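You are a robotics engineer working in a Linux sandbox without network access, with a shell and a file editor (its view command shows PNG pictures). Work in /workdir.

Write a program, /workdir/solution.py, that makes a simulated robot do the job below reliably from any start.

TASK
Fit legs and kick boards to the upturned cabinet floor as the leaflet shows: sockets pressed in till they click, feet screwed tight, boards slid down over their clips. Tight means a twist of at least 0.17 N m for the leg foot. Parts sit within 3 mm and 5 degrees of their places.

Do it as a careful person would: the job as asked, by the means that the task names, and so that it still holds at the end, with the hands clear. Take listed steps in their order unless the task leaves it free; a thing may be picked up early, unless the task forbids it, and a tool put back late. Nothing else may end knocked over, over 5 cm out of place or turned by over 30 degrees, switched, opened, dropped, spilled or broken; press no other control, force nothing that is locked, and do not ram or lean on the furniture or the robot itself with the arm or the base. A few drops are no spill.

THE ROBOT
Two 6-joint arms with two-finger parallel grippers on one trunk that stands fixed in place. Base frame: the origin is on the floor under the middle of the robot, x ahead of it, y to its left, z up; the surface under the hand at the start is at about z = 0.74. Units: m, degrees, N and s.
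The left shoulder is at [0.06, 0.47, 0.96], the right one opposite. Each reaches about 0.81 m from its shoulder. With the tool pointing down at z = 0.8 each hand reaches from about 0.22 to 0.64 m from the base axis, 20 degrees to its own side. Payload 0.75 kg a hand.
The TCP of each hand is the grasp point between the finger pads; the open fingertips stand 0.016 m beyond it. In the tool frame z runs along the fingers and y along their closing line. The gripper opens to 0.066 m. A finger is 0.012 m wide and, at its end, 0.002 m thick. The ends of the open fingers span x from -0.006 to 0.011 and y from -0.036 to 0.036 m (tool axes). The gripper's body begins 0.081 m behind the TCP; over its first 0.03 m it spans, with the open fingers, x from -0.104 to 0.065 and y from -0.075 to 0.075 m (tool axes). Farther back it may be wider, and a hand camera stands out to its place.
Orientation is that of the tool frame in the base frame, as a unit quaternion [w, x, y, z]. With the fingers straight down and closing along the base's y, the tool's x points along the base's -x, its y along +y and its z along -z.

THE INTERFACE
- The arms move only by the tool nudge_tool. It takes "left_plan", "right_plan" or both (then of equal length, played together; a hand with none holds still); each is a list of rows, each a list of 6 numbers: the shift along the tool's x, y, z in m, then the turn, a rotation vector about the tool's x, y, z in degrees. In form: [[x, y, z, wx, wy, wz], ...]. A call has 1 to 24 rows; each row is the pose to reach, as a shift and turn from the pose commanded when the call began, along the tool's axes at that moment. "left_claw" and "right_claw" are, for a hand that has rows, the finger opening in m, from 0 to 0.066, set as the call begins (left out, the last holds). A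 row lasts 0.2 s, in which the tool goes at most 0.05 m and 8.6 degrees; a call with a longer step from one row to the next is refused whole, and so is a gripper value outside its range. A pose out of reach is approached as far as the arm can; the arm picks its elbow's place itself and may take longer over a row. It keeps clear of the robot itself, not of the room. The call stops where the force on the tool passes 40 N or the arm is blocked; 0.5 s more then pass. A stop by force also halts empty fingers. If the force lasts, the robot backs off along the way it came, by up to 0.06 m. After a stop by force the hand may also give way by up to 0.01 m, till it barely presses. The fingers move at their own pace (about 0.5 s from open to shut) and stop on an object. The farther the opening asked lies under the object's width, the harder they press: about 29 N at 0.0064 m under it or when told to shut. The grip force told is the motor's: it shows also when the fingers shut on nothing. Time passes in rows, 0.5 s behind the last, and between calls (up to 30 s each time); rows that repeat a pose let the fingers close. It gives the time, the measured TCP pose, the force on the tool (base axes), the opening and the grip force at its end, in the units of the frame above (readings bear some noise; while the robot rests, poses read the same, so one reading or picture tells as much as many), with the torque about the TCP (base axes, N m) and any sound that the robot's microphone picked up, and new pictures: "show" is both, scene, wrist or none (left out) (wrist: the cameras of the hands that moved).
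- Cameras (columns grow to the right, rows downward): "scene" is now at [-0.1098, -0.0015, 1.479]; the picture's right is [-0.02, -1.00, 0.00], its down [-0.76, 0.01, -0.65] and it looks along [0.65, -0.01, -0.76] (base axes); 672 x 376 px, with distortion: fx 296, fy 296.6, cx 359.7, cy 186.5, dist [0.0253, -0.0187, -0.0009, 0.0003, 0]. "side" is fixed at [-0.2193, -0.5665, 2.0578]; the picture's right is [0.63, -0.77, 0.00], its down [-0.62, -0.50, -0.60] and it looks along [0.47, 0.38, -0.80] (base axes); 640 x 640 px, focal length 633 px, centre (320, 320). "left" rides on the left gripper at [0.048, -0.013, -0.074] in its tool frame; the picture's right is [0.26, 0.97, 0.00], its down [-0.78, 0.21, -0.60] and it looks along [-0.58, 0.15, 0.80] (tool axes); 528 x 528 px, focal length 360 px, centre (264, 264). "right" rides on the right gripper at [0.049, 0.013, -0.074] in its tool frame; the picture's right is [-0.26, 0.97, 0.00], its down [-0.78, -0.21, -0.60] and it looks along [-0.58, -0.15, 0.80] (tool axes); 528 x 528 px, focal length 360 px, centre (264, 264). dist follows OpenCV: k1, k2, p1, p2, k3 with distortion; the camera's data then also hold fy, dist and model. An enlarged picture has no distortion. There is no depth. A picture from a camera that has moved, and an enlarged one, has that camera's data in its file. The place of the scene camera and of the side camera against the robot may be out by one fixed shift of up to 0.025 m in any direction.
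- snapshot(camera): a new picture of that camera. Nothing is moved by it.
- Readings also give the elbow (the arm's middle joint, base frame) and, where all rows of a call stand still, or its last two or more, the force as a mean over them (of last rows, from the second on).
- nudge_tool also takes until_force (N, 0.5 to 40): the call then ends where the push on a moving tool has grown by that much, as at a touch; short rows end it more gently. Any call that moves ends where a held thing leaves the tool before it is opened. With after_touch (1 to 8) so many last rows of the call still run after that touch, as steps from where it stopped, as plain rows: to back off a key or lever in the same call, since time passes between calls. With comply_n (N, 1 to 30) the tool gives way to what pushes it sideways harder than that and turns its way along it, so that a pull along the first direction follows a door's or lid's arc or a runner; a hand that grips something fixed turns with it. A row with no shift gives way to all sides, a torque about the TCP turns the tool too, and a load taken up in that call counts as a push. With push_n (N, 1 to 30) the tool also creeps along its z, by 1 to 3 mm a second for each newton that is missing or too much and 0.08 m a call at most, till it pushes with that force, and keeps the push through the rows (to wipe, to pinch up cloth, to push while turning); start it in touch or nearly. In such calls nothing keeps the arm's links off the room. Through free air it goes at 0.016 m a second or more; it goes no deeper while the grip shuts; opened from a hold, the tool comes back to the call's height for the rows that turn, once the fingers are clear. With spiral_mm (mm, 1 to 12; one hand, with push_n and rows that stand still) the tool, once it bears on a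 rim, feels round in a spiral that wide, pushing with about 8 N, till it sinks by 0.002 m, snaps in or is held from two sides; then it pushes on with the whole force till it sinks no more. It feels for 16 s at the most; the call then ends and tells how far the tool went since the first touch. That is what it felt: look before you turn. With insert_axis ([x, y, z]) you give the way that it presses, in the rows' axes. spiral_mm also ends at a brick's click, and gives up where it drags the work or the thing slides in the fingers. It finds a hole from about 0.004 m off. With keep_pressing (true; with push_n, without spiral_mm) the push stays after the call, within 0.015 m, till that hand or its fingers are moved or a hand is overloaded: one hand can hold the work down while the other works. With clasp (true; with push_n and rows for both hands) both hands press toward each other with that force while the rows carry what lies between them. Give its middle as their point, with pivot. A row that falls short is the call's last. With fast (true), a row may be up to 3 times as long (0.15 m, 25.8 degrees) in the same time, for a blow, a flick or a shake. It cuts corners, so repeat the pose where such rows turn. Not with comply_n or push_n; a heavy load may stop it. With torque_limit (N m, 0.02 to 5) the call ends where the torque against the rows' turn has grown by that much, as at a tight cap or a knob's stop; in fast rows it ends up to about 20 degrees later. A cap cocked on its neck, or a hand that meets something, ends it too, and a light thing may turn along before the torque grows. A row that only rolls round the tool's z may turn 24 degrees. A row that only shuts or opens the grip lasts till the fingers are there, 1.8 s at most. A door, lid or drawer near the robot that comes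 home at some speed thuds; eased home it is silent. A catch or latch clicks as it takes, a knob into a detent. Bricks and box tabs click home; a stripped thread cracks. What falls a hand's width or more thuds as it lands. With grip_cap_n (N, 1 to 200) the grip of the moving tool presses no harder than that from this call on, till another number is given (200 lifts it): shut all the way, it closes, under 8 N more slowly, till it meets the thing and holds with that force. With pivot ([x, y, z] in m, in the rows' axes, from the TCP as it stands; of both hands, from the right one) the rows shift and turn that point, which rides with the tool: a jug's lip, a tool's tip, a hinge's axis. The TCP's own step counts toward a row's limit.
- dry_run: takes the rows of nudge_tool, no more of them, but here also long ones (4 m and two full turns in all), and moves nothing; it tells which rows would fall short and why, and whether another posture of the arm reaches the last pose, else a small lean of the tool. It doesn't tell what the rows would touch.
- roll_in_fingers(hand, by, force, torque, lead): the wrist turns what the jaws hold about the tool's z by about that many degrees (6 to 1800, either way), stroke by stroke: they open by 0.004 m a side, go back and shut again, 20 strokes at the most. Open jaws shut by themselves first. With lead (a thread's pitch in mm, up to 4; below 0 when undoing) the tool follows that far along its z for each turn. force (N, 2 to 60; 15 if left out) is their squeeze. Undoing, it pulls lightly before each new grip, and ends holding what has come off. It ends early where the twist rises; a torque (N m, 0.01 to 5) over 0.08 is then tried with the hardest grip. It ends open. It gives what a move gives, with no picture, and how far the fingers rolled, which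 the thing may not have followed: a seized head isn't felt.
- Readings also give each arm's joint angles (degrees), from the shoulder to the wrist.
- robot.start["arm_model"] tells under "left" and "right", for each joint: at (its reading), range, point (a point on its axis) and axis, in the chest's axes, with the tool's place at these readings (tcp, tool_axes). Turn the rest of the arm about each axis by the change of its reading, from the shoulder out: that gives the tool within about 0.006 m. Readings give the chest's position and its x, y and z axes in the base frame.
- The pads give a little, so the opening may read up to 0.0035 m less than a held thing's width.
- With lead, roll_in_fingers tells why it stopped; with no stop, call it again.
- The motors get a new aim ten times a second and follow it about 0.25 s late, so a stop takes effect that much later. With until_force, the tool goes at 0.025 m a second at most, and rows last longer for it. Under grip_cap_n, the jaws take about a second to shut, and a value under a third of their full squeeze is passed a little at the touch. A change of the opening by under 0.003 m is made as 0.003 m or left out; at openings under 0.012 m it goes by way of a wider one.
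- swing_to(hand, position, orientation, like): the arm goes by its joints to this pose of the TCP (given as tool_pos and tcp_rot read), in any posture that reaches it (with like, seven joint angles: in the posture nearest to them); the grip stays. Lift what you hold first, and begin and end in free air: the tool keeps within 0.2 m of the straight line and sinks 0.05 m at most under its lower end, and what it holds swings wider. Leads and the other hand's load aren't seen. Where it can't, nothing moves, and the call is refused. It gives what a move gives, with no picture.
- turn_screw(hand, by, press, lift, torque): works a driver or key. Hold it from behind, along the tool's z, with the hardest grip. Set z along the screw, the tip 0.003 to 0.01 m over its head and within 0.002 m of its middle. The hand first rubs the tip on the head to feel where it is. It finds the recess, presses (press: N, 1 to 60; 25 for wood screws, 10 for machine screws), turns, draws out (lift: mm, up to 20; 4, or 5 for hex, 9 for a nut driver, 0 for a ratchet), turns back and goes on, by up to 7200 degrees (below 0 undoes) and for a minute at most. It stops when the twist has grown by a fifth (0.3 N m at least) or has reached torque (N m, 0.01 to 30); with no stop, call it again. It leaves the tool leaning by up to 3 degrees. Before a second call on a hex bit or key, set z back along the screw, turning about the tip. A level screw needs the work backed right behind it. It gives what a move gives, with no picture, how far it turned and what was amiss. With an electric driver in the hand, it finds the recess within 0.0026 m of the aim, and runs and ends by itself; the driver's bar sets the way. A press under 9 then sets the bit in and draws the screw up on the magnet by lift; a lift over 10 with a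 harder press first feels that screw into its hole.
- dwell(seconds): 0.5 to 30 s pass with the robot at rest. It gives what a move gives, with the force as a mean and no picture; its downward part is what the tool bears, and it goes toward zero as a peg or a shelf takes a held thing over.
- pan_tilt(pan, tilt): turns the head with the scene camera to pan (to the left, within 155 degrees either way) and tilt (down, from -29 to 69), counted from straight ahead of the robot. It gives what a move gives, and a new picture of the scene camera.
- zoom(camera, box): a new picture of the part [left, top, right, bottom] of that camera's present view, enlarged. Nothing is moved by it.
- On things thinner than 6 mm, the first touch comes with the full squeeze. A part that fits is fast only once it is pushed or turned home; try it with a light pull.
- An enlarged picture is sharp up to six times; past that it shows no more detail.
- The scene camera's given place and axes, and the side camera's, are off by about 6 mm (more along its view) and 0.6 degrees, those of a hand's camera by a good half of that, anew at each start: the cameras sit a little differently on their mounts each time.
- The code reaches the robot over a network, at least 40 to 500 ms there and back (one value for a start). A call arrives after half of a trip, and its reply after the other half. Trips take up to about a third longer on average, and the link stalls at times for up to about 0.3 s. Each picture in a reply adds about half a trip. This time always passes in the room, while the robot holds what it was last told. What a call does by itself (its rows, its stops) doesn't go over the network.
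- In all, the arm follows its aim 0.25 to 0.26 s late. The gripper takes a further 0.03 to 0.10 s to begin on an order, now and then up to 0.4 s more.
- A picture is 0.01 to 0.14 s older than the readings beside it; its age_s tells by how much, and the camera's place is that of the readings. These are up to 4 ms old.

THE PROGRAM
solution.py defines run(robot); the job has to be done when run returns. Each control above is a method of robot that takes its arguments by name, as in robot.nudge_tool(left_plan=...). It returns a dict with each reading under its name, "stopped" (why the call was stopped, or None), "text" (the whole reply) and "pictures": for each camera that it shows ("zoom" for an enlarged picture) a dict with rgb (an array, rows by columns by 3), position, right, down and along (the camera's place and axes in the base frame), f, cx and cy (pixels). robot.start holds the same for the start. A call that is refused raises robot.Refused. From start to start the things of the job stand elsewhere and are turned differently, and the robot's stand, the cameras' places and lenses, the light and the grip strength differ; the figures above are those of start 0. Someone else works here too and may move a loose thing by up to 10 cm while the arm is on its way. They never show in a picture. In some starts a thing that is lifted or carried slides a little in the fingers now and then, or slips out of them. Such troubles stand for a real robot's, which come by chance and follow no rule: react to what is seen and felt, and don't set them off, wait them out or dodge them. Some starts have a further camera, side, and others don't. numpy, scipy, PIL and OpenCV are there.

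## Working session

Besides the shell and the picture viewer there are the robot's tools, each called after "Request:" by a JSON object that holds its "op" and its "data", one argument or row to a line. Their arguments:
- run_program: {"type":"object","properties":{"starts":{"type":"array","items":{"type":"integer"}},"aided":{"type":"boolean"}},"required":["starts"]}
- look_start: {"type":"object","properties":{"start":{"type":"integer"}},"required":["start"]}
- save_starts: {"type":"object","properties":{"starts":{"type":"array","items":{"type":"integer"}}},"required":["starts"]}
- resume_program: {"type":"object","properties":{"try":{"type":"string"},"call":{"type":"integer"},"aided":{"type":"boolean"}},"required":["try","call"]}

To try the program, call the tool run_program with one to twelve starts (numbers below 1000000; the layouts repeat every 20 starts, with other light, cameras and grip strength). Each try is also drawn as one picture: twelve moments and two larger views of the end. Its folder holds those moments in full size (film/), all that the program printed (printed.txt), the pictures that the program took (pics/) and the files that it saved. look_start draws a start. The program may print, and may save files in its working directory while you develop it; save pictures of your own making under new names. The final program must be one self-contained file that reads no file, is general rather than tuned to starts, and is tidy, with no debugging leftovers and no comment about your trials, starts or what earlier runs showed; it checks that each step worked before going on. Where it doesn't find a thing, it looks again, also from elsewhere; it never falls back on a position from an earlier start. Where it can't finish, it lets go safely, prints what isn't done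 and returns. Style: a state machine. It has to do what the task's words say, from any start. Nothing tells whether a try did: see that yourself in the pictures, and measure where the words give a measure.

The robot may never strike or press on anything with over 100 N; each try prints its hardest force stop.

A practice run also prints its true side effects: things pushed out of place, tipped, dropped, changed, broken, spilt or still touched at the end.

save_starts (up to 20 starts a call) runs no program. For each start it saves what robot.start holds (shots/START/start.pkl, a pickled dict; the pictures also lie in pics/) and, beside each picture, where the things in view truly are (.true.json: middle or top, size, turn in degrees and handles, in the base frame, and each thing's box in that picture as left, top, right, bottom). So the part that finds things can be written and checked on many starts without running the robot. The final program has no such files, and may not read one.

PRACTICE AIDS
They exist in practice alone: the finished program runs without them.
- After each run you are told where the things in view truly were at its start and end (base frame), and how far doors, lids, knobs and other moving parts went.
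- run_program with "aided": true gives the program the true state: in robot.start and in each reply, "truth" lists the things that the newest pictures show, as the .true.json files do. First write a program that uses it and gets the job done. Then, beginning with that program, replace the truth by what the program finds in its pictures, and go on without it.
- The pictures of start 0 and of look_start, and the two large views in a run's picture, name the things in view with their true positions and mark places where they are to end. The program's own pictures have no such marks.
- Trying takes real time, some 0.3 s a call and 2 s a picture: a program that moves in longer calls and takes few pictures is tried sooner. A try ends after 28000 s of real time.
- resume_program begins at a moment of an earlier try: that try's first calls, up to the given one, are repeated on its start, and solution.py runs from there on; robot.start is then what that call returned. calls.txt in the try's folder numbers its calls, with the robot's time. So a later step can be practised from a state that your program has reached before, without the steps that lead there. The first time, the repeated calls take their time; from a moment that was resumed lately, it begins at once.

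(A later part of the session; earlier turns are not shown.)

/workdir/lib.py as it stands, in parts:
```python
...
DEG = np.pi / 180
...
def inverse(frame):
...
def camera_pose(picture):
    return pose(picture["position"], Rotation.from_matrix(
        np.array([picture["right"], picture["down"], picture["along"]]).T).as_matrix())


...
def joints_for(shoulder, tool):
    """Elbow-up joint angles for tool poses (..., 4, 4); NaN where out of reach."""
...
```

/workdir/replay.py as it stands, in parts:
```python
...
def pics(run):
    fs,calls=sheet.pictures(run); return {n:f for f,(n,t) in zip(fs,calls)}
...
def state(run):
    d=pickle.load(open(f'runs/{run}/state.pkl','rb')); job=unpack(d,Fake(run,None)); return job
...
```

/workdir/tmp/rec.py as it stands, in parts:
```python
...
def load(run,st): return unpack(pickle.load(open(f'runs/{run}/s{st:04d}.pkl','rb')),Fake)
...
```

Request:
{"op": "run_program", "data": {
  "starts": [100,103,104,105,108,110,111,114,116,118]
}}

```text
start 100: the program ran to its end; ended at 2603 s after 1268 calls; force stops 0; side effects: none; picture: runs/037_start100/film.png
truly, at the start (base frame, m): leg post middle [0.671, 0.342, 0.78], turned -5.0 degrees; leg post middle [0.285, 0.141, 0.78], turned -83.0 degrees; leg post middle [0.472, 0.499, 0.78], turned 76.0 degrees; leg post middle [0.61, 0.279, 0.78], turned -123.0 degrees; kick board clip middle [0.569, 0.416, 0.747], turned 128.0 degrees; kick board clip middle [0.427, 0.42, 0.747], turned 111.0 degrees; kick board clip middle [0.307, 0.559, 0.747], turned 176.0 degrees; kick board clip middle [0.756, 0.391, 0.747], turned -66.0 degrees; long kick board middle [0.731, -0.405, 0.785], turned 83.0 degrees; short kick board middle [0.308, -0.344, 0.785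], turned 101.0 degrees; corner trim middle [0.658, -0.416, 0.785], turned -128.0 degrees; leg socket middle [0.335, 0.252, 0.76], turned -94.0 degrees; leg socket middle [0.309, 0.366, 0.76], turned -83.0 degrees; leg socket middle [0.671, 0.05, 0.76], turned -35.0 degrees; leg socket middle [0.501, 0.255, 0.76], turned -158.0 degrees; leg foot middle [0.563, -0.42, 0.759], turned -98.0 degrees
truly, at the end (base frame, m): leg post middle [0.411, -0.036, 0.803], turned -91.0 degrees; leg post middle [0.485, -0.04, 0.805], turned 119.0 degrees; leg post middle [0.415, 0.134, 0.803], turned 89.0 degrees; leg post middle [0.545, 0.132, 0.803], turned -92.0 degrees; kick board clip middle [0.403, -0.036, 0.794], turned -91.0 degrees; kick board clip middle [0.508, -0.046, 0.782], turned -58.0 degrees; kick board clip middle [0.406, 0.135, 0.794], turned -91.0 degrees; kick board clip middle [0.411, -0.044, 0.808], turned -1.0 degrees; long kick board middle [0.373, 0.066, 0.803], turned -91.0 degrees; short kick board middle [0.484, -0.077, 0.803], turned -1.0 degrees; corner trim middle [0.37, -0.076, 0.803], turned -91.0 degrees; leg socket middle [0.415, 0.134, 0.767], turned -91.0 degrees; leg socket middle [0.542, -0.039, 0.767], turned 179.0 degrees; leg socket middle [0.545, 0.131, 0.767], turned 89.0 degrees; leg socket middle [0.412, -0.036, 0.767], turned 179.0 degrees; leg foot middle [0.41, -0.036, 0.84], turned -56.0 degrees
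Setback: the hand was pushed off its line.
Setback: the right arm cannot reach that far.
Setback: the right arm was stopped in row 8 (right hand): the held thing left the tool; the commanded pose is now the measured one.
All parts are fitted.

start 103: the program ran to its end; ended at 2730 s after 1130 calls; force stops 0; side effects: none; picture: runs/037_start103/film.png
truly, at the start (base frame, m): leg post middle [0.392, -0.084, 0.78], turned 85.0 degrees; leg post middle [0.472, 0.386, 0.78], turned 7.0 degrees; leg post middle [0.472, 0.098, 0.78], turned 1.0 degrees; leg post middle [0.621, 0.049, 0.78], turned -93.0 degrees; kick board clip middle [0.65, 0.304, 0.747], turned -63.0 degrees; kick board clip middle [0.511, 0.32, 0.747], turned -113.0 degrees; kick board clip middle [0.689, 0.231, 0.747], turned -107.0 degrees; kick board clip middle [0.671, 0.114, 0.747], turned 106.0 degrees; long kick board middle [0.506, -0.45, 0.793], turned 8.0 degrees; short kick board middle [0.516, -0.525, 0.793], turned 8.0 degrees; corner trim middle [0.722, -0.606, 0.785], turned -146.0 degrees; leg socket middle [0.381, -0.204, 0.76], turned -11.0 degrees; leg socket middle [0.415, 0.219, 0.76], turned 21.0 degrees; leg socket middle [0.548, 0.053, 0.76], turned -9.0 degrees; leg socket middle [0.547, 0.217, 0.76], turned 60.0 degrees; leg foot middle [0.373, -0.352, 0.759], turned 140.0 degrees
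truly, at the end (base frame, m): leg post middle [0.645, -0.066, 0.804], turned -1.0 degrees; leg post middle [0.517, -0.065, 0.803], turned 179.0 degrees; leg post middle [0.645, -0.235, 0.803], turned -91.0 degrees; leg post middle [0.515, -0.234, 0.803], turned 89.0 degrees; kick board clip middle [0.507, -0.234, 0.794], turned -92.0 degrees; kick board clip middle [0.509, -0.065, 0.794], turned -90.0 degrees; kick board clip middle [0.645, -0.244, 0.794], turned 0.0 degrees; kick board clip middle [0.515, -0.242, 0.808], turned -2.0 degrees; long kick board middle [0.459, -0.379, 0.771], turned 7.0 degrees; short kick board middle [0.516, -0.525, 0.793], turned 8.0 degrees; corner trim middle [0.722, -0.606, 0.785], turned -146.0 degrees; leg socket middle [0.646, -0.066, 0.768], turned -1.0 degrees; leg socket middle [0.517, -0.064, 0.767], turned -91.0 degrees; leg socket middle [0.515, -0.234, 0.767], turned -91.0 degrees; leg socket middle [0.645, -0.236, 0.767], turned -91.0 degrees; leg foot middle [0.517, -0.065, 0.84], turned -149.0 degrees
Setback: a socket is not where it was.
Setback: the right arm was stopped in row 6 (right hand): the held thing left the tool; the commanded pose is now the measured one.
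Setback: no long board was found that a hand can fit.
Setback: no long board was found that a hand can fit.
Setback: no long board was found that a hand can fit.
Setback: no long board was found that a hand can fit.
Setback: no long board was found that a hand can fit.
Setback: no long board was found that a hand can fit.
Setback: no long board was found that a hand can fit.
Not done: 1 x long board, 1 x short board, 1 x corner trim

start 104: the program ran to its end; ended at 2358 s after 1039 calls; force stops 0; side effects: none; picture: runs/037_start104/film.png
truly, at the start (base frame, m): leg post middle [0.703, 0.18, 0.78], turned -164.0 degrees; leg post middle [0.464, 0.53, 0.78], turned -178.0 degrees; leg post middle [0.587, 0.484, 0.78], turned 94.0 degrees; leg post middle [0.554, 0.305, 0.78], turned 30.0 degrees; kick board clip middle [0.35, 0.243, 0.747], turned 53.0 degrees; kick board clip middle [0.595, 0.219, 0.747], turned 130.0 degrees; kick board clip middle [0.357, 0.346, 0.747], turned -40.0 degrees; kick board clip middle [0.501, 0.231, 0.747], turned 15.0 degrees; long kick board middle [0.422, -0.491, 0.785], turned -51.0 degrees; short kick board middle [0.517, -0.282, 0.785], turned 2.0 degrees; corner trim middle [0.778, -0.355, 0.785], turned -63.0 degrees; leg socket middle [0.428, 0.225, 0.76], turned -169.0 degrees; leg socket middle [0.411, 0.426, 0.76], turned 95.0 degrees; leg socket middle [0.33, 0.132, 0.76], turned -14.0 degrees; leg socket middle [0.548, 0.387, 0.76], turned -48.0 degrees; leg foot middle [0.326, -0.156, 0.759], turned -72.0 degrees
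truly, at the end (base frame, m): leg post middle [0.465, -0.085, 0.803], turned 0.0 degrees; leg post middle [0.466, 0.085, 0.803], turned 179.0 degrees; leg post middle [0.595, -0.085, 0.803], turned 0.0 degrees; leg post middle [0.596, 0.085, 0.803], turned 90.0 degrees; kick board clip middle [0.596, -0.092, 0.794], turned 0.0 degrees; kick board clip middle [0.466, -0.093, 0.808], turned 0.0 degrees; kick board clip middle [0.458, 0.086, 0.794], turned -92.0 degrees; kick board clip middle [0.457, -0.085, 0.794], turned -90.0 degrees; long kick board middle [0.425, 0.016, 0.803], turned -90.0 degrees; short kick board middle [0.539, -0.125, 0.803], turned 1.0 degrees; corner trim middle [0.423, -0.126, 0.803], turned -92.0 degrees; leg socket middle [0.465, -0.085, 0.767], turned 90.0 degrees; leg socket middle [0.466, 0.085, 0.767], turned 90.0 degrees; leg socket middle [0.595, -0.085, 0.767], turned -90.0 degrees; leg socket middle [0.596, 0.085, 0.767], turned 0.0 degrees; leg foot middle [0.596, 0.085, 0.84], turned -56.0 degrees
All parts are fitted.

start 105: the program ran to its end; ended at 2022 s after 960 calls; force stops 0; side effects: none; picture: runs/037_start105/film.png
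truly, at the start (base frame, m): leg post middle [0.644, 0.275, 0.78], turned 161.0 degrees; leg post middle [0.591, 0.461, 0.78], turned 13.0 degrees; leg post middle [0.682, 0.453, 0.78], turned 52.0 degrees; leg post middle [0.471, 0.43, 0.78], turned 10.0 degrees; kick board clip middle [0.356, 0.519, 0.747], turned -77.0 degrees; kick board clip middle [0.633, 0.34, 0.747], turned 66.0 degrees; kick board clip middle [0.392, 0.651, 0.747], turned -31.0 degrees; kick board clip middle [0.487, 0.537, 0.747], turned 57.0 degrees; long kick board middle [0.52, -0.43, 0.785], turned 26.0 degrees; short kick board middle [0.435, -0.291, 0.793], turned 0.0 degrees; corner trim middle [0.544, -0.188, 0.785], turned 82.0 degrees; leg socket middle [0.337, 0.309, 0.76], turned 176.0 degrees; leg socket middle [0.47, 0.629, 0.76], turned -178.0 degrees; leg socket middle [0.716, 0.38, 0.76], turned 67.0 degrees; leg socket middle [0.459, 0.331, 0.76], turned -53.0 degrees; leg foot middle [0.279, 0.006, 0.759], turned 79.0 degrees
truly, at the end (base frame, m): leg post middle [0.418, 0.185, 0.803], turned 179.0 degrees; leg post middle [0.548, 0.185, 0.804], turned 0.0 degrees; leg post middle [0.416, 0.015, 0.803], turned 0.0 degrees; leg post middle [0.546, 0.013, 0.803], turned 179.0 degrees; kick board clip middle [0.408, 0.015, 0.794], turned -91.0 degrees; kick board clip middle [0.416, 0.006, 0.808], turned 0.0 degrees; kick board clip middle [0.41, 0.186, 0.794], turned -91.0 degrees; kick board clip middle [0.547, 0.005, 0.794], turned -1.0 degrees; long kick board middle [0.376, 0.117, 0.803], turned -91.0 degrees; short kick board middle [0.49, -0.027, 0.803], turned 0.0 degrees; corner trim middle [0.375, -0.026, 0.803], turned -88.0 degrees; leg socket middle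 [0.546, 0.014, 0.767], turned 89.0 degrees; leg socket middle [0.548, 0.184, 0.768], turned 179.0 degrees; leg socket middle [0.416, 0.015, 0.767], turned -1.0 degrees; leg socket middle [0.418, 0.185, 0.767], turned -1.0 degrees; leg foot middle [0.548, 0.185, 0.841], turned 123.0 degrees
Setback: the foot was not made out on its post.
All parts are fitted.

start 108: the program ran to its end; ended at 3055 s after 1178 calls; force stops 0; side effects: none; picture: runs/037_start108/film.png
truly, at the start (base frame, m): leg post middle [0.485, 0.361, 0.78], turned 39.0 degrees; leg post middle [0.68, 0.135, 0.78], turned -173.0 degrees; leg post middle [0.487, 0.541, 0.78], turned 15.0 degrees; leg post middle [0.692, 0.2, 0.78], turned -77.0 degrees; kick board clip middle [0.482, 0.304, 0.747], turned 94.0 degrees; kick board clip middle [0.361, 0.376, 0.747], turned 34.0 degrees; kick board clip middle [0.628, 0.462, 0.747], turned -167.0 degrees; kick board clip middle [0.388, 0.497, 0.747], turned 40.0 degrees; long kick board middle [0.479, -0.307, 0.793], turned 6.0 degrees; short kick board middle [0.526, -0.471, 0.785], turned -177.0 degrees; corner trim middle [0.666, -0.357, 0.785], turned -148.0 degrees; leg socket middle [0.493, 0.204, 0.76], turned 77.0 degrees; leg socket middle [0.662, 0.314, 0.76], turned 148.0 degrees; leg socket middle [0.592, 0.203, 0.76], turned 178.0 degrees; leg socket middle [0.362, 0.206, 0.76], turned 39.0 degrees; leg foot middle [0.314, -0.212, 0.759], turned 22.0 degrees
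truly, at the end (base frame, m): leg post middle [0.465, 0.085, 0.803], turned 90.0 degrees; leg post middle [0.595, 0.085, 0.803], turned -180.0 degrees; leg post middle [0.596, -0.085, 0.803], turned -90.0 degrees; leg post middle [0.466, -0.086, 0.803], turned -180.0 degrees; kick board clip middle [0.457, -0.086, 0.794], turned -90.0 degrees; kick board clip middle [0.596, -0.094, 0.794], turned 1.0 degrees; kick board clip middle [0.457, 0.085, 0.794], turned -90.0 degrees; kick board clip middle [0.466, -0.094, 0.808], turned 0.0 degrees; long kick board middle [0.424, 0.015, 0.803], turned -90.0 degrees; short kick board middle [0.54, -0.126, 0.803], turned 0.0 degrees; corner trim middle [0.424, -0.126, 0.803], turned -93.0 degrees; leg socket middle [0.465, 0.085, 0.767], turned 90.0 degrees; leg socket middle [0.595, 0.085, 0.767], turned -180.0 degrees; leg socket middle [0.466, -0.085, 0.767], turned 90.0 degrees; leg socket middle [0.596, -0.085, 0.767], turned 0.0 degrees; leg foot middle [0.594, 0.085, 0.84], turned 80.0 degrees
Setback: a socket is not where it was.
Setback: the hand was pushed off its line.
Setback: the left arm was stopped in row 6 (left hand): the held thing left the tool; the commanded pose is now the measured one.
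Setback: the corner trim was not made out in the fingers.
Setback: a corner trim is not where it was.
All parts are fitted.

start 110: the program ran to its end; ended at 2335 s after 1097 calls; force stops 0; side effects: none; picture: runs/037_start110/film.png
truly, at the start (base frame, m): leg post middle [0.727, 0.314, 0.78], turned 128.0 degrees; leg post middle [0.696, 0.24, 0.78], turned 51.0 degrees; leg post middle [0.417, 0.21, 0.78], turned -129.0 degrees; leg post middle [0.62, 0.318, 0.78], turned 27.0 degrees; kick board clip middle [0.557, 0.402, 0.747], turned -7.0 degrees; kick board clip middle [0.529, 0.517, 0.747], turned 135.0 degrees; kick board clip middle [0.53, 0.251, 0.747], turned -176.0 degrees; kick board clip middle [0.456, 0.413, 0.747], turned -73.0 degrees; long kick board middle [0.376, -0.414, 0.785], turned -70.0 degrees; short kick board middle [0.694, -0.401, 0.785], turned -12.0 degrees; corner trim middle [0.587, -0.321, 0.785], turned 51.0 degrees; leg socket middle [0.42, 0.328, 0.76], turned 143.0 degrees; leg socket middle [0.334, 0.457, 0.76], turned 33.0 degrees; leg socket middle [0.619, 0.517, 0.76], turned -123.0 degrees; leg socket middle [0.303, 0.358, 0.76], turned 112.0 degrees; leg foot middle [0.376, -0.2, 0.767], turned -98.0 degrees
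truly, at the end (base frame, m): leg post middle [0.414, -0.085, 0.803], turned 180.0 degrees; leg post middle [0.415, 0.085, 0.803], turned 0.0 degrees; leg post middle [0.544, 0.084, 0.803], turned -90.0 degrees; leg post middle [0.544, -0.086, 0.803], turned -90.0 degrees; kick board clip middle [0.414, -0.093, 0.808], turned 0.0 degrees; kick board clip middle [0.406, -0.085, 0.794], turned -90.0 degrees; kick board clip middle [0.545, -0.093, 0.794], turned 0.0 degrees; kick board clip middle [0.406, 0.086, 0.794], turned -90.0 degrees; long kick board middle [0.374, 0.016, 0.803], turned -91.0 degrees; short kick board middle [0.488, -0.125, 0.803], turned 0.0 degrees; corner trim middle [0.373, -0.126, 0.803], turned -91.0 degrees; leg socket middle [0.544, -0.086, 0.767], turned 90.0 degrees; leg socket middle [0.415, 0.085, 0.767], turned -90.0 degrees; leg socket middle [0.545, 0.084, 0.767], turned -90.0 degrees; leg socket middle [0.414, -0.085, 0.767], turned 180.0 degrees; leg foot middle [0.414, -0.085, 0.84], turned -103.0 degrees
Setback: the right arm cannot reach that far.
All parts are fitted.

start 111: the program ran to its end; ended at 2781 s after 1140 calls; force stops 0; side effects: none; picture: runs/037_start111/film.png
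truly, at the start (base frame, m): leg post middle [0.745, 0.331, 0.78], turned -125.0 degrees; leg post middle [0.649, 0.199, 0.78], turned -72.0 degrees; leg post middle [0.556, 0.172, 0.78], turned 106.0 degrees; leg post middle [0.641, 0.388, 0.78], turned 133.0 degrees; kick board clip middle [0.388, 0.447, 0.747], turned -5.0 degrees; kick board clip middle [0.521, 0.257, 0.747], turned 110.0 degrees; kick board clip middle [0.457, 0.397, 0.747], turned 86.0 degrees; kick board clip middle [0.442, 0.206, 0.747], turned -79.0 degrees; long kick board middle [0.45, -0.451, 0.793], turned -3.0 degrees; short kick board middle [0.431, -0.627, 0.785], turned -15.0 degrees; corner trim middle [0.585, -0.564, 0.785], turned 157.0 degrees; leg socket middle [0.472, 0.12, 0.76], turned -164.0 degrees; leg socket middle [0.336, 0.292, 0.76], turned -65.0 degrees; leg socket middle [0.665, 0.277, 0.76], turned -51.0 degrees; leg socket middle [0.374, 0.126, 0.76], turned -69.0 degrees; leg foot middle [0.285, -0.379, 0.759], turned -82.0 degrees
truly, at the end (base frame, m): leg post middle [0.413, -0.185, 0.803], turned 179.0 degrees; leg post middle [0.415, -0.015, 0.803], turned 179.0 degrees; leg post middle [0.545, -0.016, 0.803], turned 89.0 degrees; leg post middle [0.487, -0.192, 0.805], turned 53.0 degrees; kick board clip middle [0.507, -0.197, 0.783], turned -63.0 degrees; kick board clip middle [0.405, -0.185, 0.794], turned -90.0 degrees; kick board clip middle [0.413, -0.193, 0.808], turned 1.0 degrees; kick board clip middle [0.407, -0.015, 0.794], turned -91.0 degrees; long kick board middle [0.374, -0.084, 0.803], turned -91.0 degrees; short kick board middle [0.487, -0.226, 0.803], turned 0.0 degrees; corner trim middle [0.371, -0.226, 0.803], turned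 -92.0 degrees; leg socket middle [0.415, -0.015, 0.767], turned 179.0 degrees; leg socket middle [0.544, -0.186, 0.767], turned -91.0 degrees; leg socket middle [0.414, -0.185, 0.767], turned -91.0 degrees; leg socket middle [0.545, -0.016, 0.767], turned -91.0 degrees; leg foot middle [0.415, -0.015, 0.84], turned 54.0 degrees
Setback: a clip is not where it was.
Setback: the hand was pushed off its line.
All parts are fitted.

start 114: the program ran to its end; ended at 2484 s after 1083 calls; force stops 0; side effects: none; picture: runs/037_start114/film.png
truly, at the start (base frame, m): leg post middle [0.437, 0.127, 0.78], turned 124.0 degrees; leg post middle [0.294, 0.33, 0.78], turned -162.0 degrees; leg post middle [0.48, 0.305, 0.78], turned -1.0 degrees; leg post middle [0.57, 0.297, 0.78], turned -43.0 degrees; kick board clip middle [0.512, 0.223, 0.747], turned 160.0 degrees; kick board clip middle [0.404, 0.266, 0.747], turned -39.0 degrees; kick board clip middle [0.421, 0.385, 0.747], turned -140.0 degrees; kick board clip middle [0.635, 0.113, 0.747], turned 105.0 degrees; long kick board middle [0.41, -0.462, 0.793], turned -2.0 degrees; short kick board middle [0.344, -0.628, 0.751], turned -40.0 degrees; corner trim middle [0.571, -0.518, 0.785], turned 175.0 degrees; leg socket middle [0.512, 0.126, 0.76], turned -92.0 degrees; leg socket middle [0.66, 0.19, 0.76], turned 168.0 degrees; leg socket middle [0.301, 0.19, 0.76], turned -165.0 degrees; leg socket middle [0.625, 0.421, 0.76], turned 116.0 degrees; leg foot middle [0.268, -0.358, 0.757], turned 40.0 degrees
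truly, at the end (base frame, m): leg post middle [0.547, -0.013, 0.803], turned 89.0 degrees; leg post middle [0.417, -0.183, 0.803], turned 0.0 degrees; leg post middle [0.417, -0.013, 0.803], turned -91.0 degrees; leg post middle [0.546, -0.184, 0.803], turned -90.0 degrees; kick board clip middle [0.408, -0.183, 0.794], turned -90.0 degrees; kick board clip middle [0.547, -0.192, 0.794], turned 1.0 degrees; kick board clip middle [0.409, -0.013, 0.794], turned -91.0 degrees; kick board clip middle [0.417, -0.191, 0.808], turned 1.0 degrees; long kick board middle [0.376, -0.082, 0.803], turned -90.0 degrees; short kick board middle [0.49, -0.224, 0.803], turned 0.0 degrees; corner trim middle [0.376, -0.224, 0.803], turned -90.0 degrees; leg socket middle [0.417, -0.013, 0.767], turned 180.0 degrees; leg socket middle [0.416, -0.183, 0.767], turned 90.0 degrees; leg socket middle [0.547, -0.014, 0.767], turned 90.0 degrees; leg socket middle [0.546, -0.184, 0.767], turned -90.0 degrees; leg foot middle [0.417, -0.183, 0.84], turned 169.0 degrees
Setback: a socket is not where it was.
Setback: the right arm was kept from its aim.
Setback: the right arm was kept from its aim.
All parts are fitted.

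start 116: the program ran to its end; ended at 2154 s after 958 calls; force stops 0; side effects: none; picture: runs/037_start116/film.png
truly, at the start (base frame, m): leg post middle [0.647, 0.107, 0.78], turned 73.0 degrees; leg post middle [0.315, 0.392, 0.78], turned 113.0 degrees; leg post middle [0.55, 0.589, 0.78], turned 152.0 degrees; leg post middle [0.638, 0.315, 0.78], turned -144.0 degrees; kick board clip middle [0.347, 0.31, 0.747], turned 89.0 degrees; kick board clip middle [0.298, 0.576, 0.747], turned -33.0 degrees; kick board clip middle [0.462, 0.534, 0.747], turned -83.0 degrees; kick board clip middle [0.656, 0.411, 0.747], turned 50.0 degrees; long kick board middle [0.418, -0.223, 0.793], turned -6.0 degrees; short kick board middle [0.41, -0.299, 0.793], turned -6.0 degrees; corner trim middle [0.466, -0.421, 0.785], turned 169.0 degrees; leg socket middle [0.515, 0.394, 0.76], turned -1.0 degrees; leg socket middle [0.311, 0.481, 0.76], turned -180.0 degrees; leg socket middle [0.427, 0.327, 0.76], turned 92.0 degrees; leg socket middle [0.429, 0.434, 0.76], turned -162.0 degrees; leg foot middle [0.394, -0.416, 0.759], turned 61.0 degrees
truly, at the end (base frame, m): leg post middle [0.414, 0.014, 0.803], turned 0.0 degrees; leg post middle [0.545, 0.184, 0.803], turned 89.0 degrees; leg post middle [0.544, 0.014, 0.803], turned -180.0 degrees; leg post middle [0.415, 0.185, 0.803], turned -90.0 degrees; kick board clip middle [0.414, 0.006, 0.808], turned 0.0 degrees; kick board clip middle [0.406, 0.015, 0.794], turned -90.0 degrees; kick board clip middle [0.407, 0.185, 0.794], turned -90.0 degrees; kick board clip middle [0.545, 0.006, 0.794], turned 0.0 degrees; long kick board middle [0.373, 0.116, 0.803], turned -90.0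 degrees; short kick board middle [0.488, -0.027, 0.803], turned 0.0 degrees; corner trim middle [0.373, -0.027, 0.803], turned -89.0 degrees; leg socket middle [0.545, 0.184, 0.767], turned 0.0 degrees; leg socket middle [0.544, 0.014, 0.767], turned 0.0 degrees; leg socket middle [0.414, 0.015, 0.767], turned 0.0 degrees; leg socket middle [0.415, 0.185, 0.767], turned 180.0 degrees; leg foot middle [0.545, 0.184, 0.84], turned 169.0 degrees
All parts are fitted.

start 118: the program ran to its end; ended at 2707 s after 1257 calls; force stops 0; side effects: none; picture: runs/037_start118/film.png
truly, at the start (base frame, m): leg post middle [0.749, 0.367, 0.78], turned 4.0 degrees; leg post middle [0.692, 0.223, 0.78], turned -75.0 degrees; leg post middle [0.584, 0.488, 0.78], turned 98.0 degrees; leg post middle [0.625, 0.545, 0.78], turned 76.0 degrees; kick board clip middle [0.451, 0.411, 0.747], turned 178.0 degrees; kick board clip middle [0.672, 0.341, 0.747], turned 63.0 degrees; kick board clip middle [0.335, 0.417, 0.747], turned 157.0 degrees; kick board clip middle [0.522, 0.418, 0.747], turned 16.0 degrees; long kick board middle [0.554, -0.488, 0.785], turned -139.0 degrees; short kick board middle [0.436, -0.331, 0.793], turned -18.0 degrees; corner trim middle [0.808, -0.339, 0.785], turned -120.0 degrees; leg socket middle [0.368, 0.303, 0.76], turned 118.0 degrees; leg socket middle [0.561, 0.276, 0.76], turned 32.0 degrees; leg socket middle [0.457, 0.297, 0.76], turned -111.0 degrees; leg socket middle [0.721, 0.49, 0.76], turned -49.0 degrees; leg foot middle [0.346, -0.235, 0.759], turned 94.0 degrees
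truly, at the end (base frame, m): leg post middle [0.464, -0.033, 0.803], turned -92.0 degrees; leg post middle [0.471, 0.137, 0.803], turned 178.0 degrees; leg post middle [0.601, 0.132, 0.803], turned 88.0 degrees; leg post middle [0.594, -0.039, 0.803], turned -92.0 degrees; kick board clip middle [0.463, 0.137, 0.794], turned -92.0 degrees; kick board clip middle [0.594, -0.047, 0.794], turned -2.0 degrees; kick board clip middle [0.464, -0.042, 0.808], turned -2.0 degrees; kick board clip middle [0.456, -0.033, 0.794], turned -92.0 degrees; long kick board middle [0.428, 0.07, 0.803], turned -93.0 degrees; short kick board middle [0.536, -0.077, 0.803], turned -2.0 degrees; corner trim middle [0.421, -0.074, 0.803], turned -93.0 degrees; leg socket middle [0.471, 0.137, 0.767], turned 178.0 degrees; leg socket middle [0.601, 0.132, 0.767], turned 88.0 degrees; leg socket middle [0.594, -0.038, 0.767], turned 88.0 degrees; leg socket middle [0.464, -0.033, 0.767], turned 178.0 degrees; leg foot middle [0.464, -0.033, 0.84], turned 98.0 degrees
Setback: the hand was pushed off its line.
All parts are fitted.
```

```bash
cd /workdir; cat sheet.py; cat replay.py; ls runs/037_start100 runs/037_start100/film; head -5 runs/037_start100/calls.txt
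```

```text
"""sheet.py RUN a b [cols] : contact sheet of the pictures taken in calls a..b (or a comma list) -> tmp/s.jpg"""
import sys,glob,json,cv2,numpy as np
def pictures(run):
    num=lambda f:int(f.split('/')[-1].split('_')[0])
    fs=sorted([f for f in glob.glob(f'runs/{run}/pics/*.png') if num(f)],key=num)
    calls=[l.split() for l in open(f'runs/{run}/calls.txt')]
    calls=[(int(c[0]),float(c[1])) for c in calls if c[3] in('zoom','snapshot','pan_tilt')]
    return fs,calls
if __name__=='__main__':
    fs,calls=pictures(sys.argv[1]); print(len(fs),len(calls))
    if ',' in sys.argv[2]: want=set(map(int,sys.argv[2].strip(',').split(','))); rest=sys.argv[3:]
    else: want=set(range(int(sys.argv[2]),int(sys.argv[3])+1)); rest=sys.argv[4:]
    cols=int(rest[0]) if rest else 4; W=1400//cols
    ims=[]
    for f,(n,t) in zip(fs,calls):
        if n not in want: continue
        I=cv2.imread(f); j=json.load(open(f[:-3]+'json')); s=W/max(I.shape[:2]); I=cv2.resize(I,None,fx=s,fy=s,interpolation=cv2.INTER_AREA)
        C=np.zeros((W,W,3),np.uint8); C[:I.shape[0],:I.shape[1]]=I[:W,:W]
        cv2.putText(C,f"{n} ({f.split('/')[-1].split('_')[0]}) {np.round(np.array(j['position'])*1000).astype(int).tolist()}",(3,14),0,.45,(0,255,255),1); ims.append(C)
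    while len(ims)%cols: ims.append(np.zeros((W,W,3),np.uint8))
    cv2.imwrite('tmp/s.jpg',np.vstack([np.hstack(ims[i:i+cols]) for i in range(0,len(ims),cols)]),[1,82])
"""replay.py RUN: redo the calibration and survey of a tidy run from its pictures -> runs/RUN/state.pkl ; pic(run,n), view(job,run,n)"""
from dv import *
import json,sys,sheet,os
def load_pic(f):
    j=json.load(open(f[:-3]+'json')); j['rgb']=cv2.imread(f)[...,::-1].copy(); return j
def pics(run):
    fs,calls=sheet.pictures(run); return {n:f for f,(n,t) in zip(fs,calls)}
class Fake:
    Refused=type('Refused',(Exception,),{})
    def __init__(s,run,start):
        s.P=pics(run); s.q=sorted(s.P); s.start=start
    def nxt(s):
        s.n=s.q.pop(0); p=load_pic(s.P[s.n]); return dict(pictures=dict(scene=p,zoom=p,left=p,right=p))
    def pan_tilt(s,**k): return s.nxt()
    zoom=snapshot=pan_tilt
def wrist(job,run,n,gap_=OPEN,side=None):
    p=load_pic(pics(run)[n]); best=None
    for h in job.hands:
        q=joints_for(h.shoulder,camera_pose(p)@inverse(h.given_mount))
        if h.side==side or side is None and h.side=='right': h.joints=q; h.opening=gap_; return h,h.view_from(h.tool,gap_,p)
def feed(job,run,ns):
    r=Fake(run,None); r.q=list(ns); job.head.robot=job.robot=r
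    for h in job.hands: h.robot=r
def state(run):
    d=pickle.load(open(f'runs/{run}/state.pkl','rb')); job=unpack(d,Fake(run,None)); return job
if __name__=='__main__':
    run=sys.argv[1]; n=run.split('start')[1]
    start=pickle.load(open(f'shots/{n}/start.pkl','rb'))
    robot=Fake(run,start); R=type('R',(),dict(n=0))(); import lib; lib.R=R
    Arm.follow=lambda *a,**k:None; Arm.swing=lambda *a,**k:None
    def look(s,points=None,margin=0):
        p=robot.nxt()['pictures']['zoom']; s.joints=joints_for(s.shoulder,camera_pose(p)@inverse(s.given_mount)); return s.view_from(s.tool,s.opening,p)
    Arm.look=look
    job=Job(robot); job.calibrate(); print(robot.n,job.world.floor[:3,3]); job.survey(); print(robot.n,[(t.kind.name,(t.middle*1e3).round()) for t in job.world.things])
    pickle.dump(pack(job),open(f'runs/{run}/state.pkl','wb'))
runs/037_start100:
calls.txt
film
film.png
pics
printed.txt
solution.py

runs/037_start100/film:
00_0s.png
01_48s.png
02_148s.png
03_239s.png
04_382s.png
05_591s.png
06_906s.png
07_1118s.png
08_1379s.png
09_1698s.png
10_2201s.png
11_2603s.png
1 1.5 s swing_to
2 3.9 s swing_to
3 5.0 s pan_tilt
4 5.1 s zoom
5 5.4 s zoom
```

View /workdir/runs/037_start111/film.png

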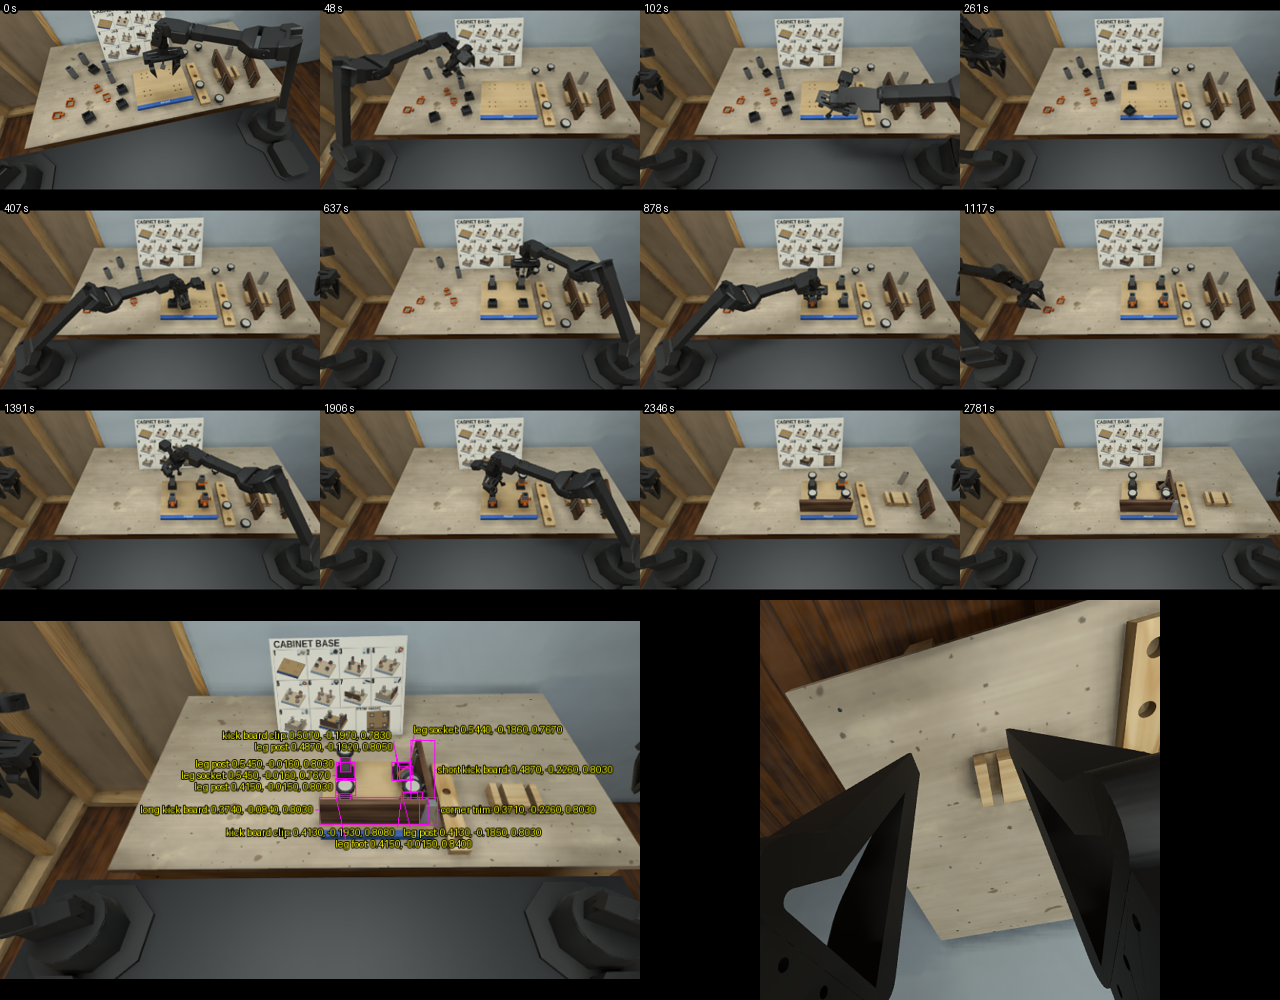

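Request:
{"op": "save_starts", "data": {
  "starts": [100,103,111,108,118,105]
}}

```text
shots/100: start.pkl, pics/000_scene.true.json, pics/000_right.true.json, pics/000_left.true.json, pics/000_side.true.json
shots/103: start.pkl, pics/000_scene.true.json, pics/000_right.true.json, pics/000_left.true.json, pics/000_side.true.json
shots/111: start.pkl, pics/000_scene.true.json, pics/000_right.true.json, pics/000_left.true.json, pics/000_side.true.json
shots/108: start.pkl, pics/000_scene.true.json, pics/000_right.true.json, pics/000_left.true.json, pics/000_side.true.json
shots/118: start.pkl, pics/000_scene.true.json, pics/000_right.true.json, pics/000_left.true.json, pics/000_side.true.json
shots/105: start.pkl, pics/000_scene.true.json, pics/000_right.true.json, pics/000_left.true.json, pics/000_side.true.json
```

```bash
cd /workdir && awk '$2>2340 && $2<2620 {printf "%s:%s:%s ", $1,int($2),substr($4,1,1)}' runs/037_start111/calls.txt; echo; python3 sheet.py 037_start111 960 1090 7
```

```text
936:2340:z 937:2346:n 938:2347:n 939:2348:s 940:2348:z 941:2349:z 942:2350:z 943:2356:n 944:2357:n 945:2357:z 946:2360:n 947:2363:n 948:2366:n 949:2368:n 950:2371:n 951:2373:n 952:2376:n 953:2379:n 954:2382:n 955:2385:n 956:2388:n 957:2390:n 958:2392:n 959:2393:z 960:2398:n 961:2400:n 962:2401:s 963:2401:z 964:2402:z 965:2402:z 966:2409:n 967:2410:n 968:2410:z 969:2413:n 970:2416:n 971:2419:n 972:2421:n 973:2424:n 974:2427:n 975:2430:n 976:2433:n 977:2435:n 978:2435:z 979:2441:n 980:2443:n 981:2444:s 982:2444:z 983:2444:z 984:2445:z 985:2450:n 986:2450:z 987:2454:n 988:2456:n 989:2458:n 990:2461:n 991:2461:z 992:2467:n 993:2468:n 994:2469:z 995:2469:z 996:2474:n 997:2475:z 998:2475:z 999:2477:n 1000:2480:n 1001:2483:n 1002:2486:n 1003:2489:n 1004:2490:z 1005:2493:n 1006:2494:z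 1007:2497:n 1008:2499:n 1009:2510:n 1010:2512:n 1011:2512:z 1012:2515:n 1013:2518:n 1014:2520:n 1015:2522:n 1016:2524:n 1017:2530:n 1018:2531:n 1019:2532:s 1020:2532:z 1021:2533:z 1022:2534:z 1023:2534:z 1024:2535:z 1025:2536:z 1026:2543:n 1027:2544:z 1028:2547:n 1029:2550:n 1030:2551:n 1031:2554:n 1032:2554:z 1033:2561:n 1034:2562:n 1035:2563:z 1036:2563:z 1037:2566:n 1038:2566:z 1039:2567:z 1040:2569:n 1041:2572:n 1042:2574:n 1043:2577:n 1044:2581:n 1045:2581:z 1046:2585:n 1047:2585:z 1048:2588:n 1049:2590:n 1050:2593:n 1051:2595:n 1052:2598:n 1053:2600:n 1054:2603:n 1055:2603:z 1056:2607:n 1057:2607:z 1058:2611:n 1059:2612:z 1060:2615:n 1061:2616:z 
307 307
```

View /workdir/tmp/s.jpg

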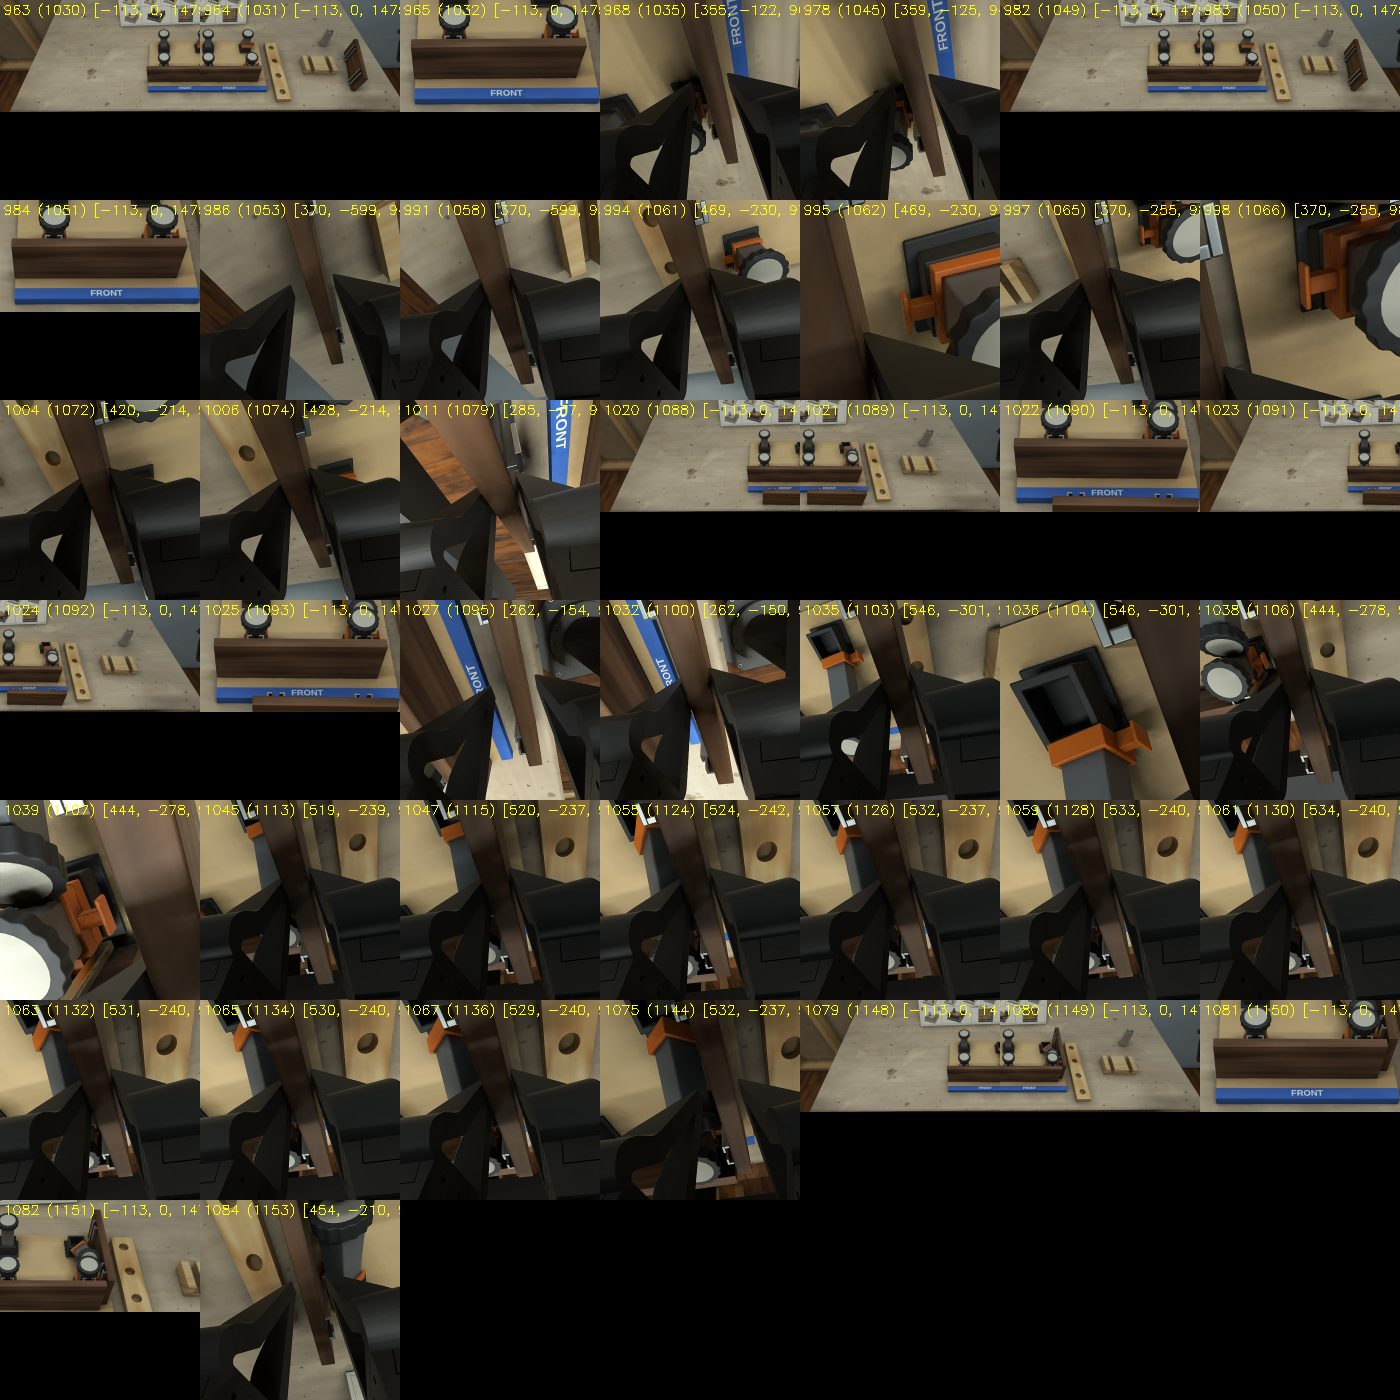

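```bash
cd /workdir && export OMP_NUM_THREADS=1 OPENBLAS_NUM_THREADS=1; (python3 replay.py 037_start111 > tmp/o1 2>&1 & python3 replay.py 037_start100 > tmp/o2 2>&1; wait); head -c 300 tmp/o1; echo; head -c 300 tmp/o2; echo; cat > tmp/poses.py <<'E'
import sys; sys.path.insert(0,'.')
from replay import *
run=sys.argv[1]; a,b=map(int,sys.argv[2:4]); job=state(run); P=pics(run)
for n in sorted(P):
    if a<=n<=b:
        j=json.load(open(P[n][:-3]+'json'))
        if j['position'][2]>1.4: print(n,'head'); continue
        h=job.hands[1]; h.joints=joints_for(h.shoulder,camera_pose(j)@inverse(h.given_mount)); T=h.tool
        print(n,(T[:3,3]*1e3).round(1),'z',T[:3,2].round(3),'y',T[:3,1].round(3),(h.joints/DEG).round(1))
E
python3 tmp/poses.py 037_start111 985 1076; awk '$2>2100 && $2<2400 {printf "%s:%s:%s ", $1,int($2),substr($4,1,1)}' runs/037_start100/calls.txt
```

```text
60 [ 0.48 -0.1   0.76]
66 [('floor', array([459., -97., 749.])), ('leaflet', array([792.,   3., 871.])), ('strip', array([ 430., -303.,  751.])), ('long board', array([ 450., -447.,  793.])), ('short board', array([ 432., -624.,  785.])), ('rack', array([ 449., -489.,  758.])), ('socket', array([334
59 [0.48 0.05 0.76]
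65 [('floor', array([457.,  46., 749.])), ('leaflet', array([801., -16., 871.])), ('strip', array([ 452., -179.,  751.])), ('long board', array([ 725., -410.,  785.])), ('short board', array([ 303., -347.,  785.])), ('rack', array([ 425., -319.,  758.])), ('socket', array([308., 
986 [ 414.  -622.2  869.2] z [ 0. -0. -1.] y [ 0.25  0.97 -0.  ] [-22.5  14.8 108.8  -2.9  56.2  -7.6]
991 [ 412.8 -622.2  858.9] z [-0.01 -0.   -1.  ] y [ 0.24  0.97 -0.  ] [-22.5  16.1 109.1  -3.   55.2  -7.9]
994 [ 516.6 -242.3  906.8] z [-0.01  0.01 -1.  ] y [-0.    1.    0.01] [27.  34.4 68.7 -2.  77.2 27. ]
995 [ 516.5 -242.3  906.6] z [-0.01  0.01 -1.  ] y [-0.    1.    0.01] [27.  34.4 68.7 -2.  77.1 27.1]
997 [ 417.8 -267.   908.1] z [-0.01 -0.   -1.  ] y [ 0.  1. -0.] [30.1 15.9 98.6 -2.3 65.8 30.4]
998 [ 417.7 -267.1  908. ] z [-0.01 -0.   -1.  ] y [ 0.  1. -0.] [30.1 15.9 98.7 -2.3 65.8 30.4]
1004 [ 467.4 -226.3  888.1] z [-0.01  0.   -1.  ] y [0.01 1.   0.  ] [31.4 28.6 82.4 -2.1 69.5 31.8]
1006 [ 476.8 -226.1  882. ] z [ 0.    0.01 -1.  ] y [0.01 1.   0.01] [30.8 29.9 81.5 -1.9 68.  31.5]
1011 [272.2 -97.2 848. ] z [-0.01 -0.16 -0.99] y [ 1.    0.   -0.01] [ 62.8  28.8  91.1  -6.5  68.4 154.6]
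1020 head
1021 head
1022 head
1023 head
1024 head
1025 head
1027 [ 274.  -111.8  868.1] z [ 0.   -0.08 -1.  ] y [-1.  0. -0.] [ 61.   22.5  97.   -5.2  64.6 -27.4]
1032 [ 274.8 -108.8  858.6] z [-0.   -0.09 -1.  ] y [-1.    0.03  0.  ] [ 61.1  24.2  96.3  -5.1  64.1 -25.9]
1035 [ 504.5 -288.7  906.4] z [ 0.09 -0.   -1.  ] y [-0.02 -1.   -0.  ] [  23.7   25.1   84.6   -4.7   65.7 -154.3]
1036 [ 504.4 -288.8  906.2] z [ 0.09 -0.   -1.  ] y [-0.02 -1.    0.  ] [  23.7   25.1   84.6   -4.7   65.7 -154.3]
1038 [ 402.3 -265.6  905.4] z [ 0.09 -0.01 -1.  ] y [-0.01 -1.    0.  ] [  32.9   11.4  106.1   -5.9   58.5 -144.4]
1039 [ 402.3 -265.6  905.5] z [ 0.09 -0.01 -1.  ] y [-0.01 -1.    0.  ] [  32.9   11.4  106.    -5.9   58.5 -144.4]
1045 [ 477.1 -226.4  887.1] z [ 0.09  0.   -1.  ] y [-0.01 -1.   -0.  ] [  32.    27.3   85.    -5.3   63.5 -145.8]
1047 [ 478.9 -224.8  864.6] z [ 0.09  0.01 -1.  ] y [-0.01 -1.   -0.01] [  32.    29.2   86.5   -5.3   59.7 -145.8]
1055 [ 482.  -228.6  848.9] z [ 0.09  0.01 -1.  ] y [-0.02 -1.   -0.01] [  31.3   30.8   86.9   -5.    57.8 -145.8]
1057 [ 484.7 -225.4  852.2] z [ 0.01  0.01 -1.  ] y [ 0.   -1.   -0.01] [  30.6   33.4   81.6   -2.5   64.2 -149.4]
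1059 [ 483.7 -227.9  851.5] z [-0.01  0.   -1.  ] y [-0.01 -1.   -0.  ] [  30.2   33.9   80.7   -1.9   66.  -149.2]
1061 [ 484.9 -227.2  851.8] z [-0.01  0.01 -1.  ] y [-0.01 -1.   -0.01] [  30.2   34.    80.5   -1.9   65.8 -149.1]
1063 [ 481.9 -227.8  851.7] z [-0.02 -0.   -1.  ] y [-0.01 -1.    0.  ] [  30.4   33.8   80.9   -2.1   66.1 -149. ]
1065 [ 480.6 -227.1  852.1] z [-0.02  0.   -1.  ] y [-0.01 -1.   -0.  ] [  30.4   33.6   81.1   -1.9   66.1 -149. ]
1067 [ 479.1 -227.9  845.2] z [-0.03 -0.   -1.  ] y [-0.01 -1.    0.  ] [  30.4   34.2   81.5   -1.8   65.6 -149.1]
1075 [ 482.2 -225.8  870.7] z [-0.02 -0.01 -1.  ] y [ 0.   -1.    0.01] [  30.5   32.8   78.7   -2.1   69.7 -149.4]
991:2104:n 992:2105:n 993:2105:z 994:2106:z 995:2110:n 996:2110:z 997:2110:z 998:2112:n 999:2114:n 1000:2117:n 1001:2120:n 1002:2122:n 1003:2125:n 1004:2125:z 1005:2129:n 1006:2129:z 1007:2131:n 1008:2134:n 1009:2141:n 1010:2142:z 1011:2145:n 1012:2147:n 1013:2148:n 1014:2150:n 1015:2155:n 1016:2156:s 1017:2156:z 1018:2156:z 1019:2157:z 1020:2157:z 1021:2157:z 1022:2157:z 1023:2163:n 1024:2163:z 1025:2166:n 1026:2168:n 1027:2171:n 1028:2173:n 1029:2175:n 1030:2177:n 1031:2177:z 1032:2181:n 1033:2181:z 1034:2181:z 1035:2186:n 1036:2186:z 1037:2186:z 1038:2188:n 1039:2190:n 1040:2193:n 1041:2195:n 1042:2198:n 1043:2200:n 1044:2204:n 1045:2204:z 1046:2207:n 1047:2207:z 1048:2209:n 1049:2212:n 1050:2214:n 1051:2216:n 1052:2218:n 1053:2220:n 1054:2220:z 1055:2224:n 1056:2224:z 1057:2227:n 1058:2227:z 1059:2231:n 1060:2231:z 1061:2234:n 1062:2234:z 1063:2237:n 1064:2237:z 1065:2241:n 1066:2241:z 1067:2244:n 1068:2244:z 1069:2247:n 1070:2256:n 1071:2256:n 1072:2257:z 1073:2259:n 1074:2262:n 1075:2264:n 1076:2265:n 1077:2267:n 1078:2272:n 1079:2272:s 1080:2273:z 1081:2273:z 1082:2273:z 1083:2273:z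 1084:2273:z 1085:2274:z 1086:2278:n 1087:2280:n 1088:2280:z 1089:2283:n 1090:2285:n 1091:2288:n 1092:2289:n 1093:2292:n 1094:2293:n 1095:2295:n 1096:2299:n 1097:2300:n 1098:2301:s 1099:2301:z 1100:2301:z 1101:2301:z 1102:2302:z 1103:2302:z 1104:2302:z 1105:2302:z 1106:2302:z 1107:2302:z 1108:2319:n 1109:2321:n 1110:2321:z 1111:2324:n 1112:2326:n 1113:2328:n 1114:2330:n 1115:2330:z 1116:2335:n 1117:2335:z 1118:2335:z 1119:2337:n 1120:2337:z 1121:2338:z 1122:2339:n 1123:2342:n 1124:2344:n 1125:2347:n 1126:2350:n 1127:2350:z 1128:2354:n 1129:2354:z 1130:2356:n 1131:2358:n 1132:2360:n 1133:2363:n 1134:2365:n 1135:2368:n 1136:2369:n 1137:2371:n 1138:2371:z 1139:2376:n 1140:2380:n 1141:2380:s 1142:2380:z 1143:2381:z 1144:2381:z 1145:2381:z 1146:2385:n 1147:2389:n 1148:2389:z 1149:2392:n 1150:2395:n 1151:2397:n 
```

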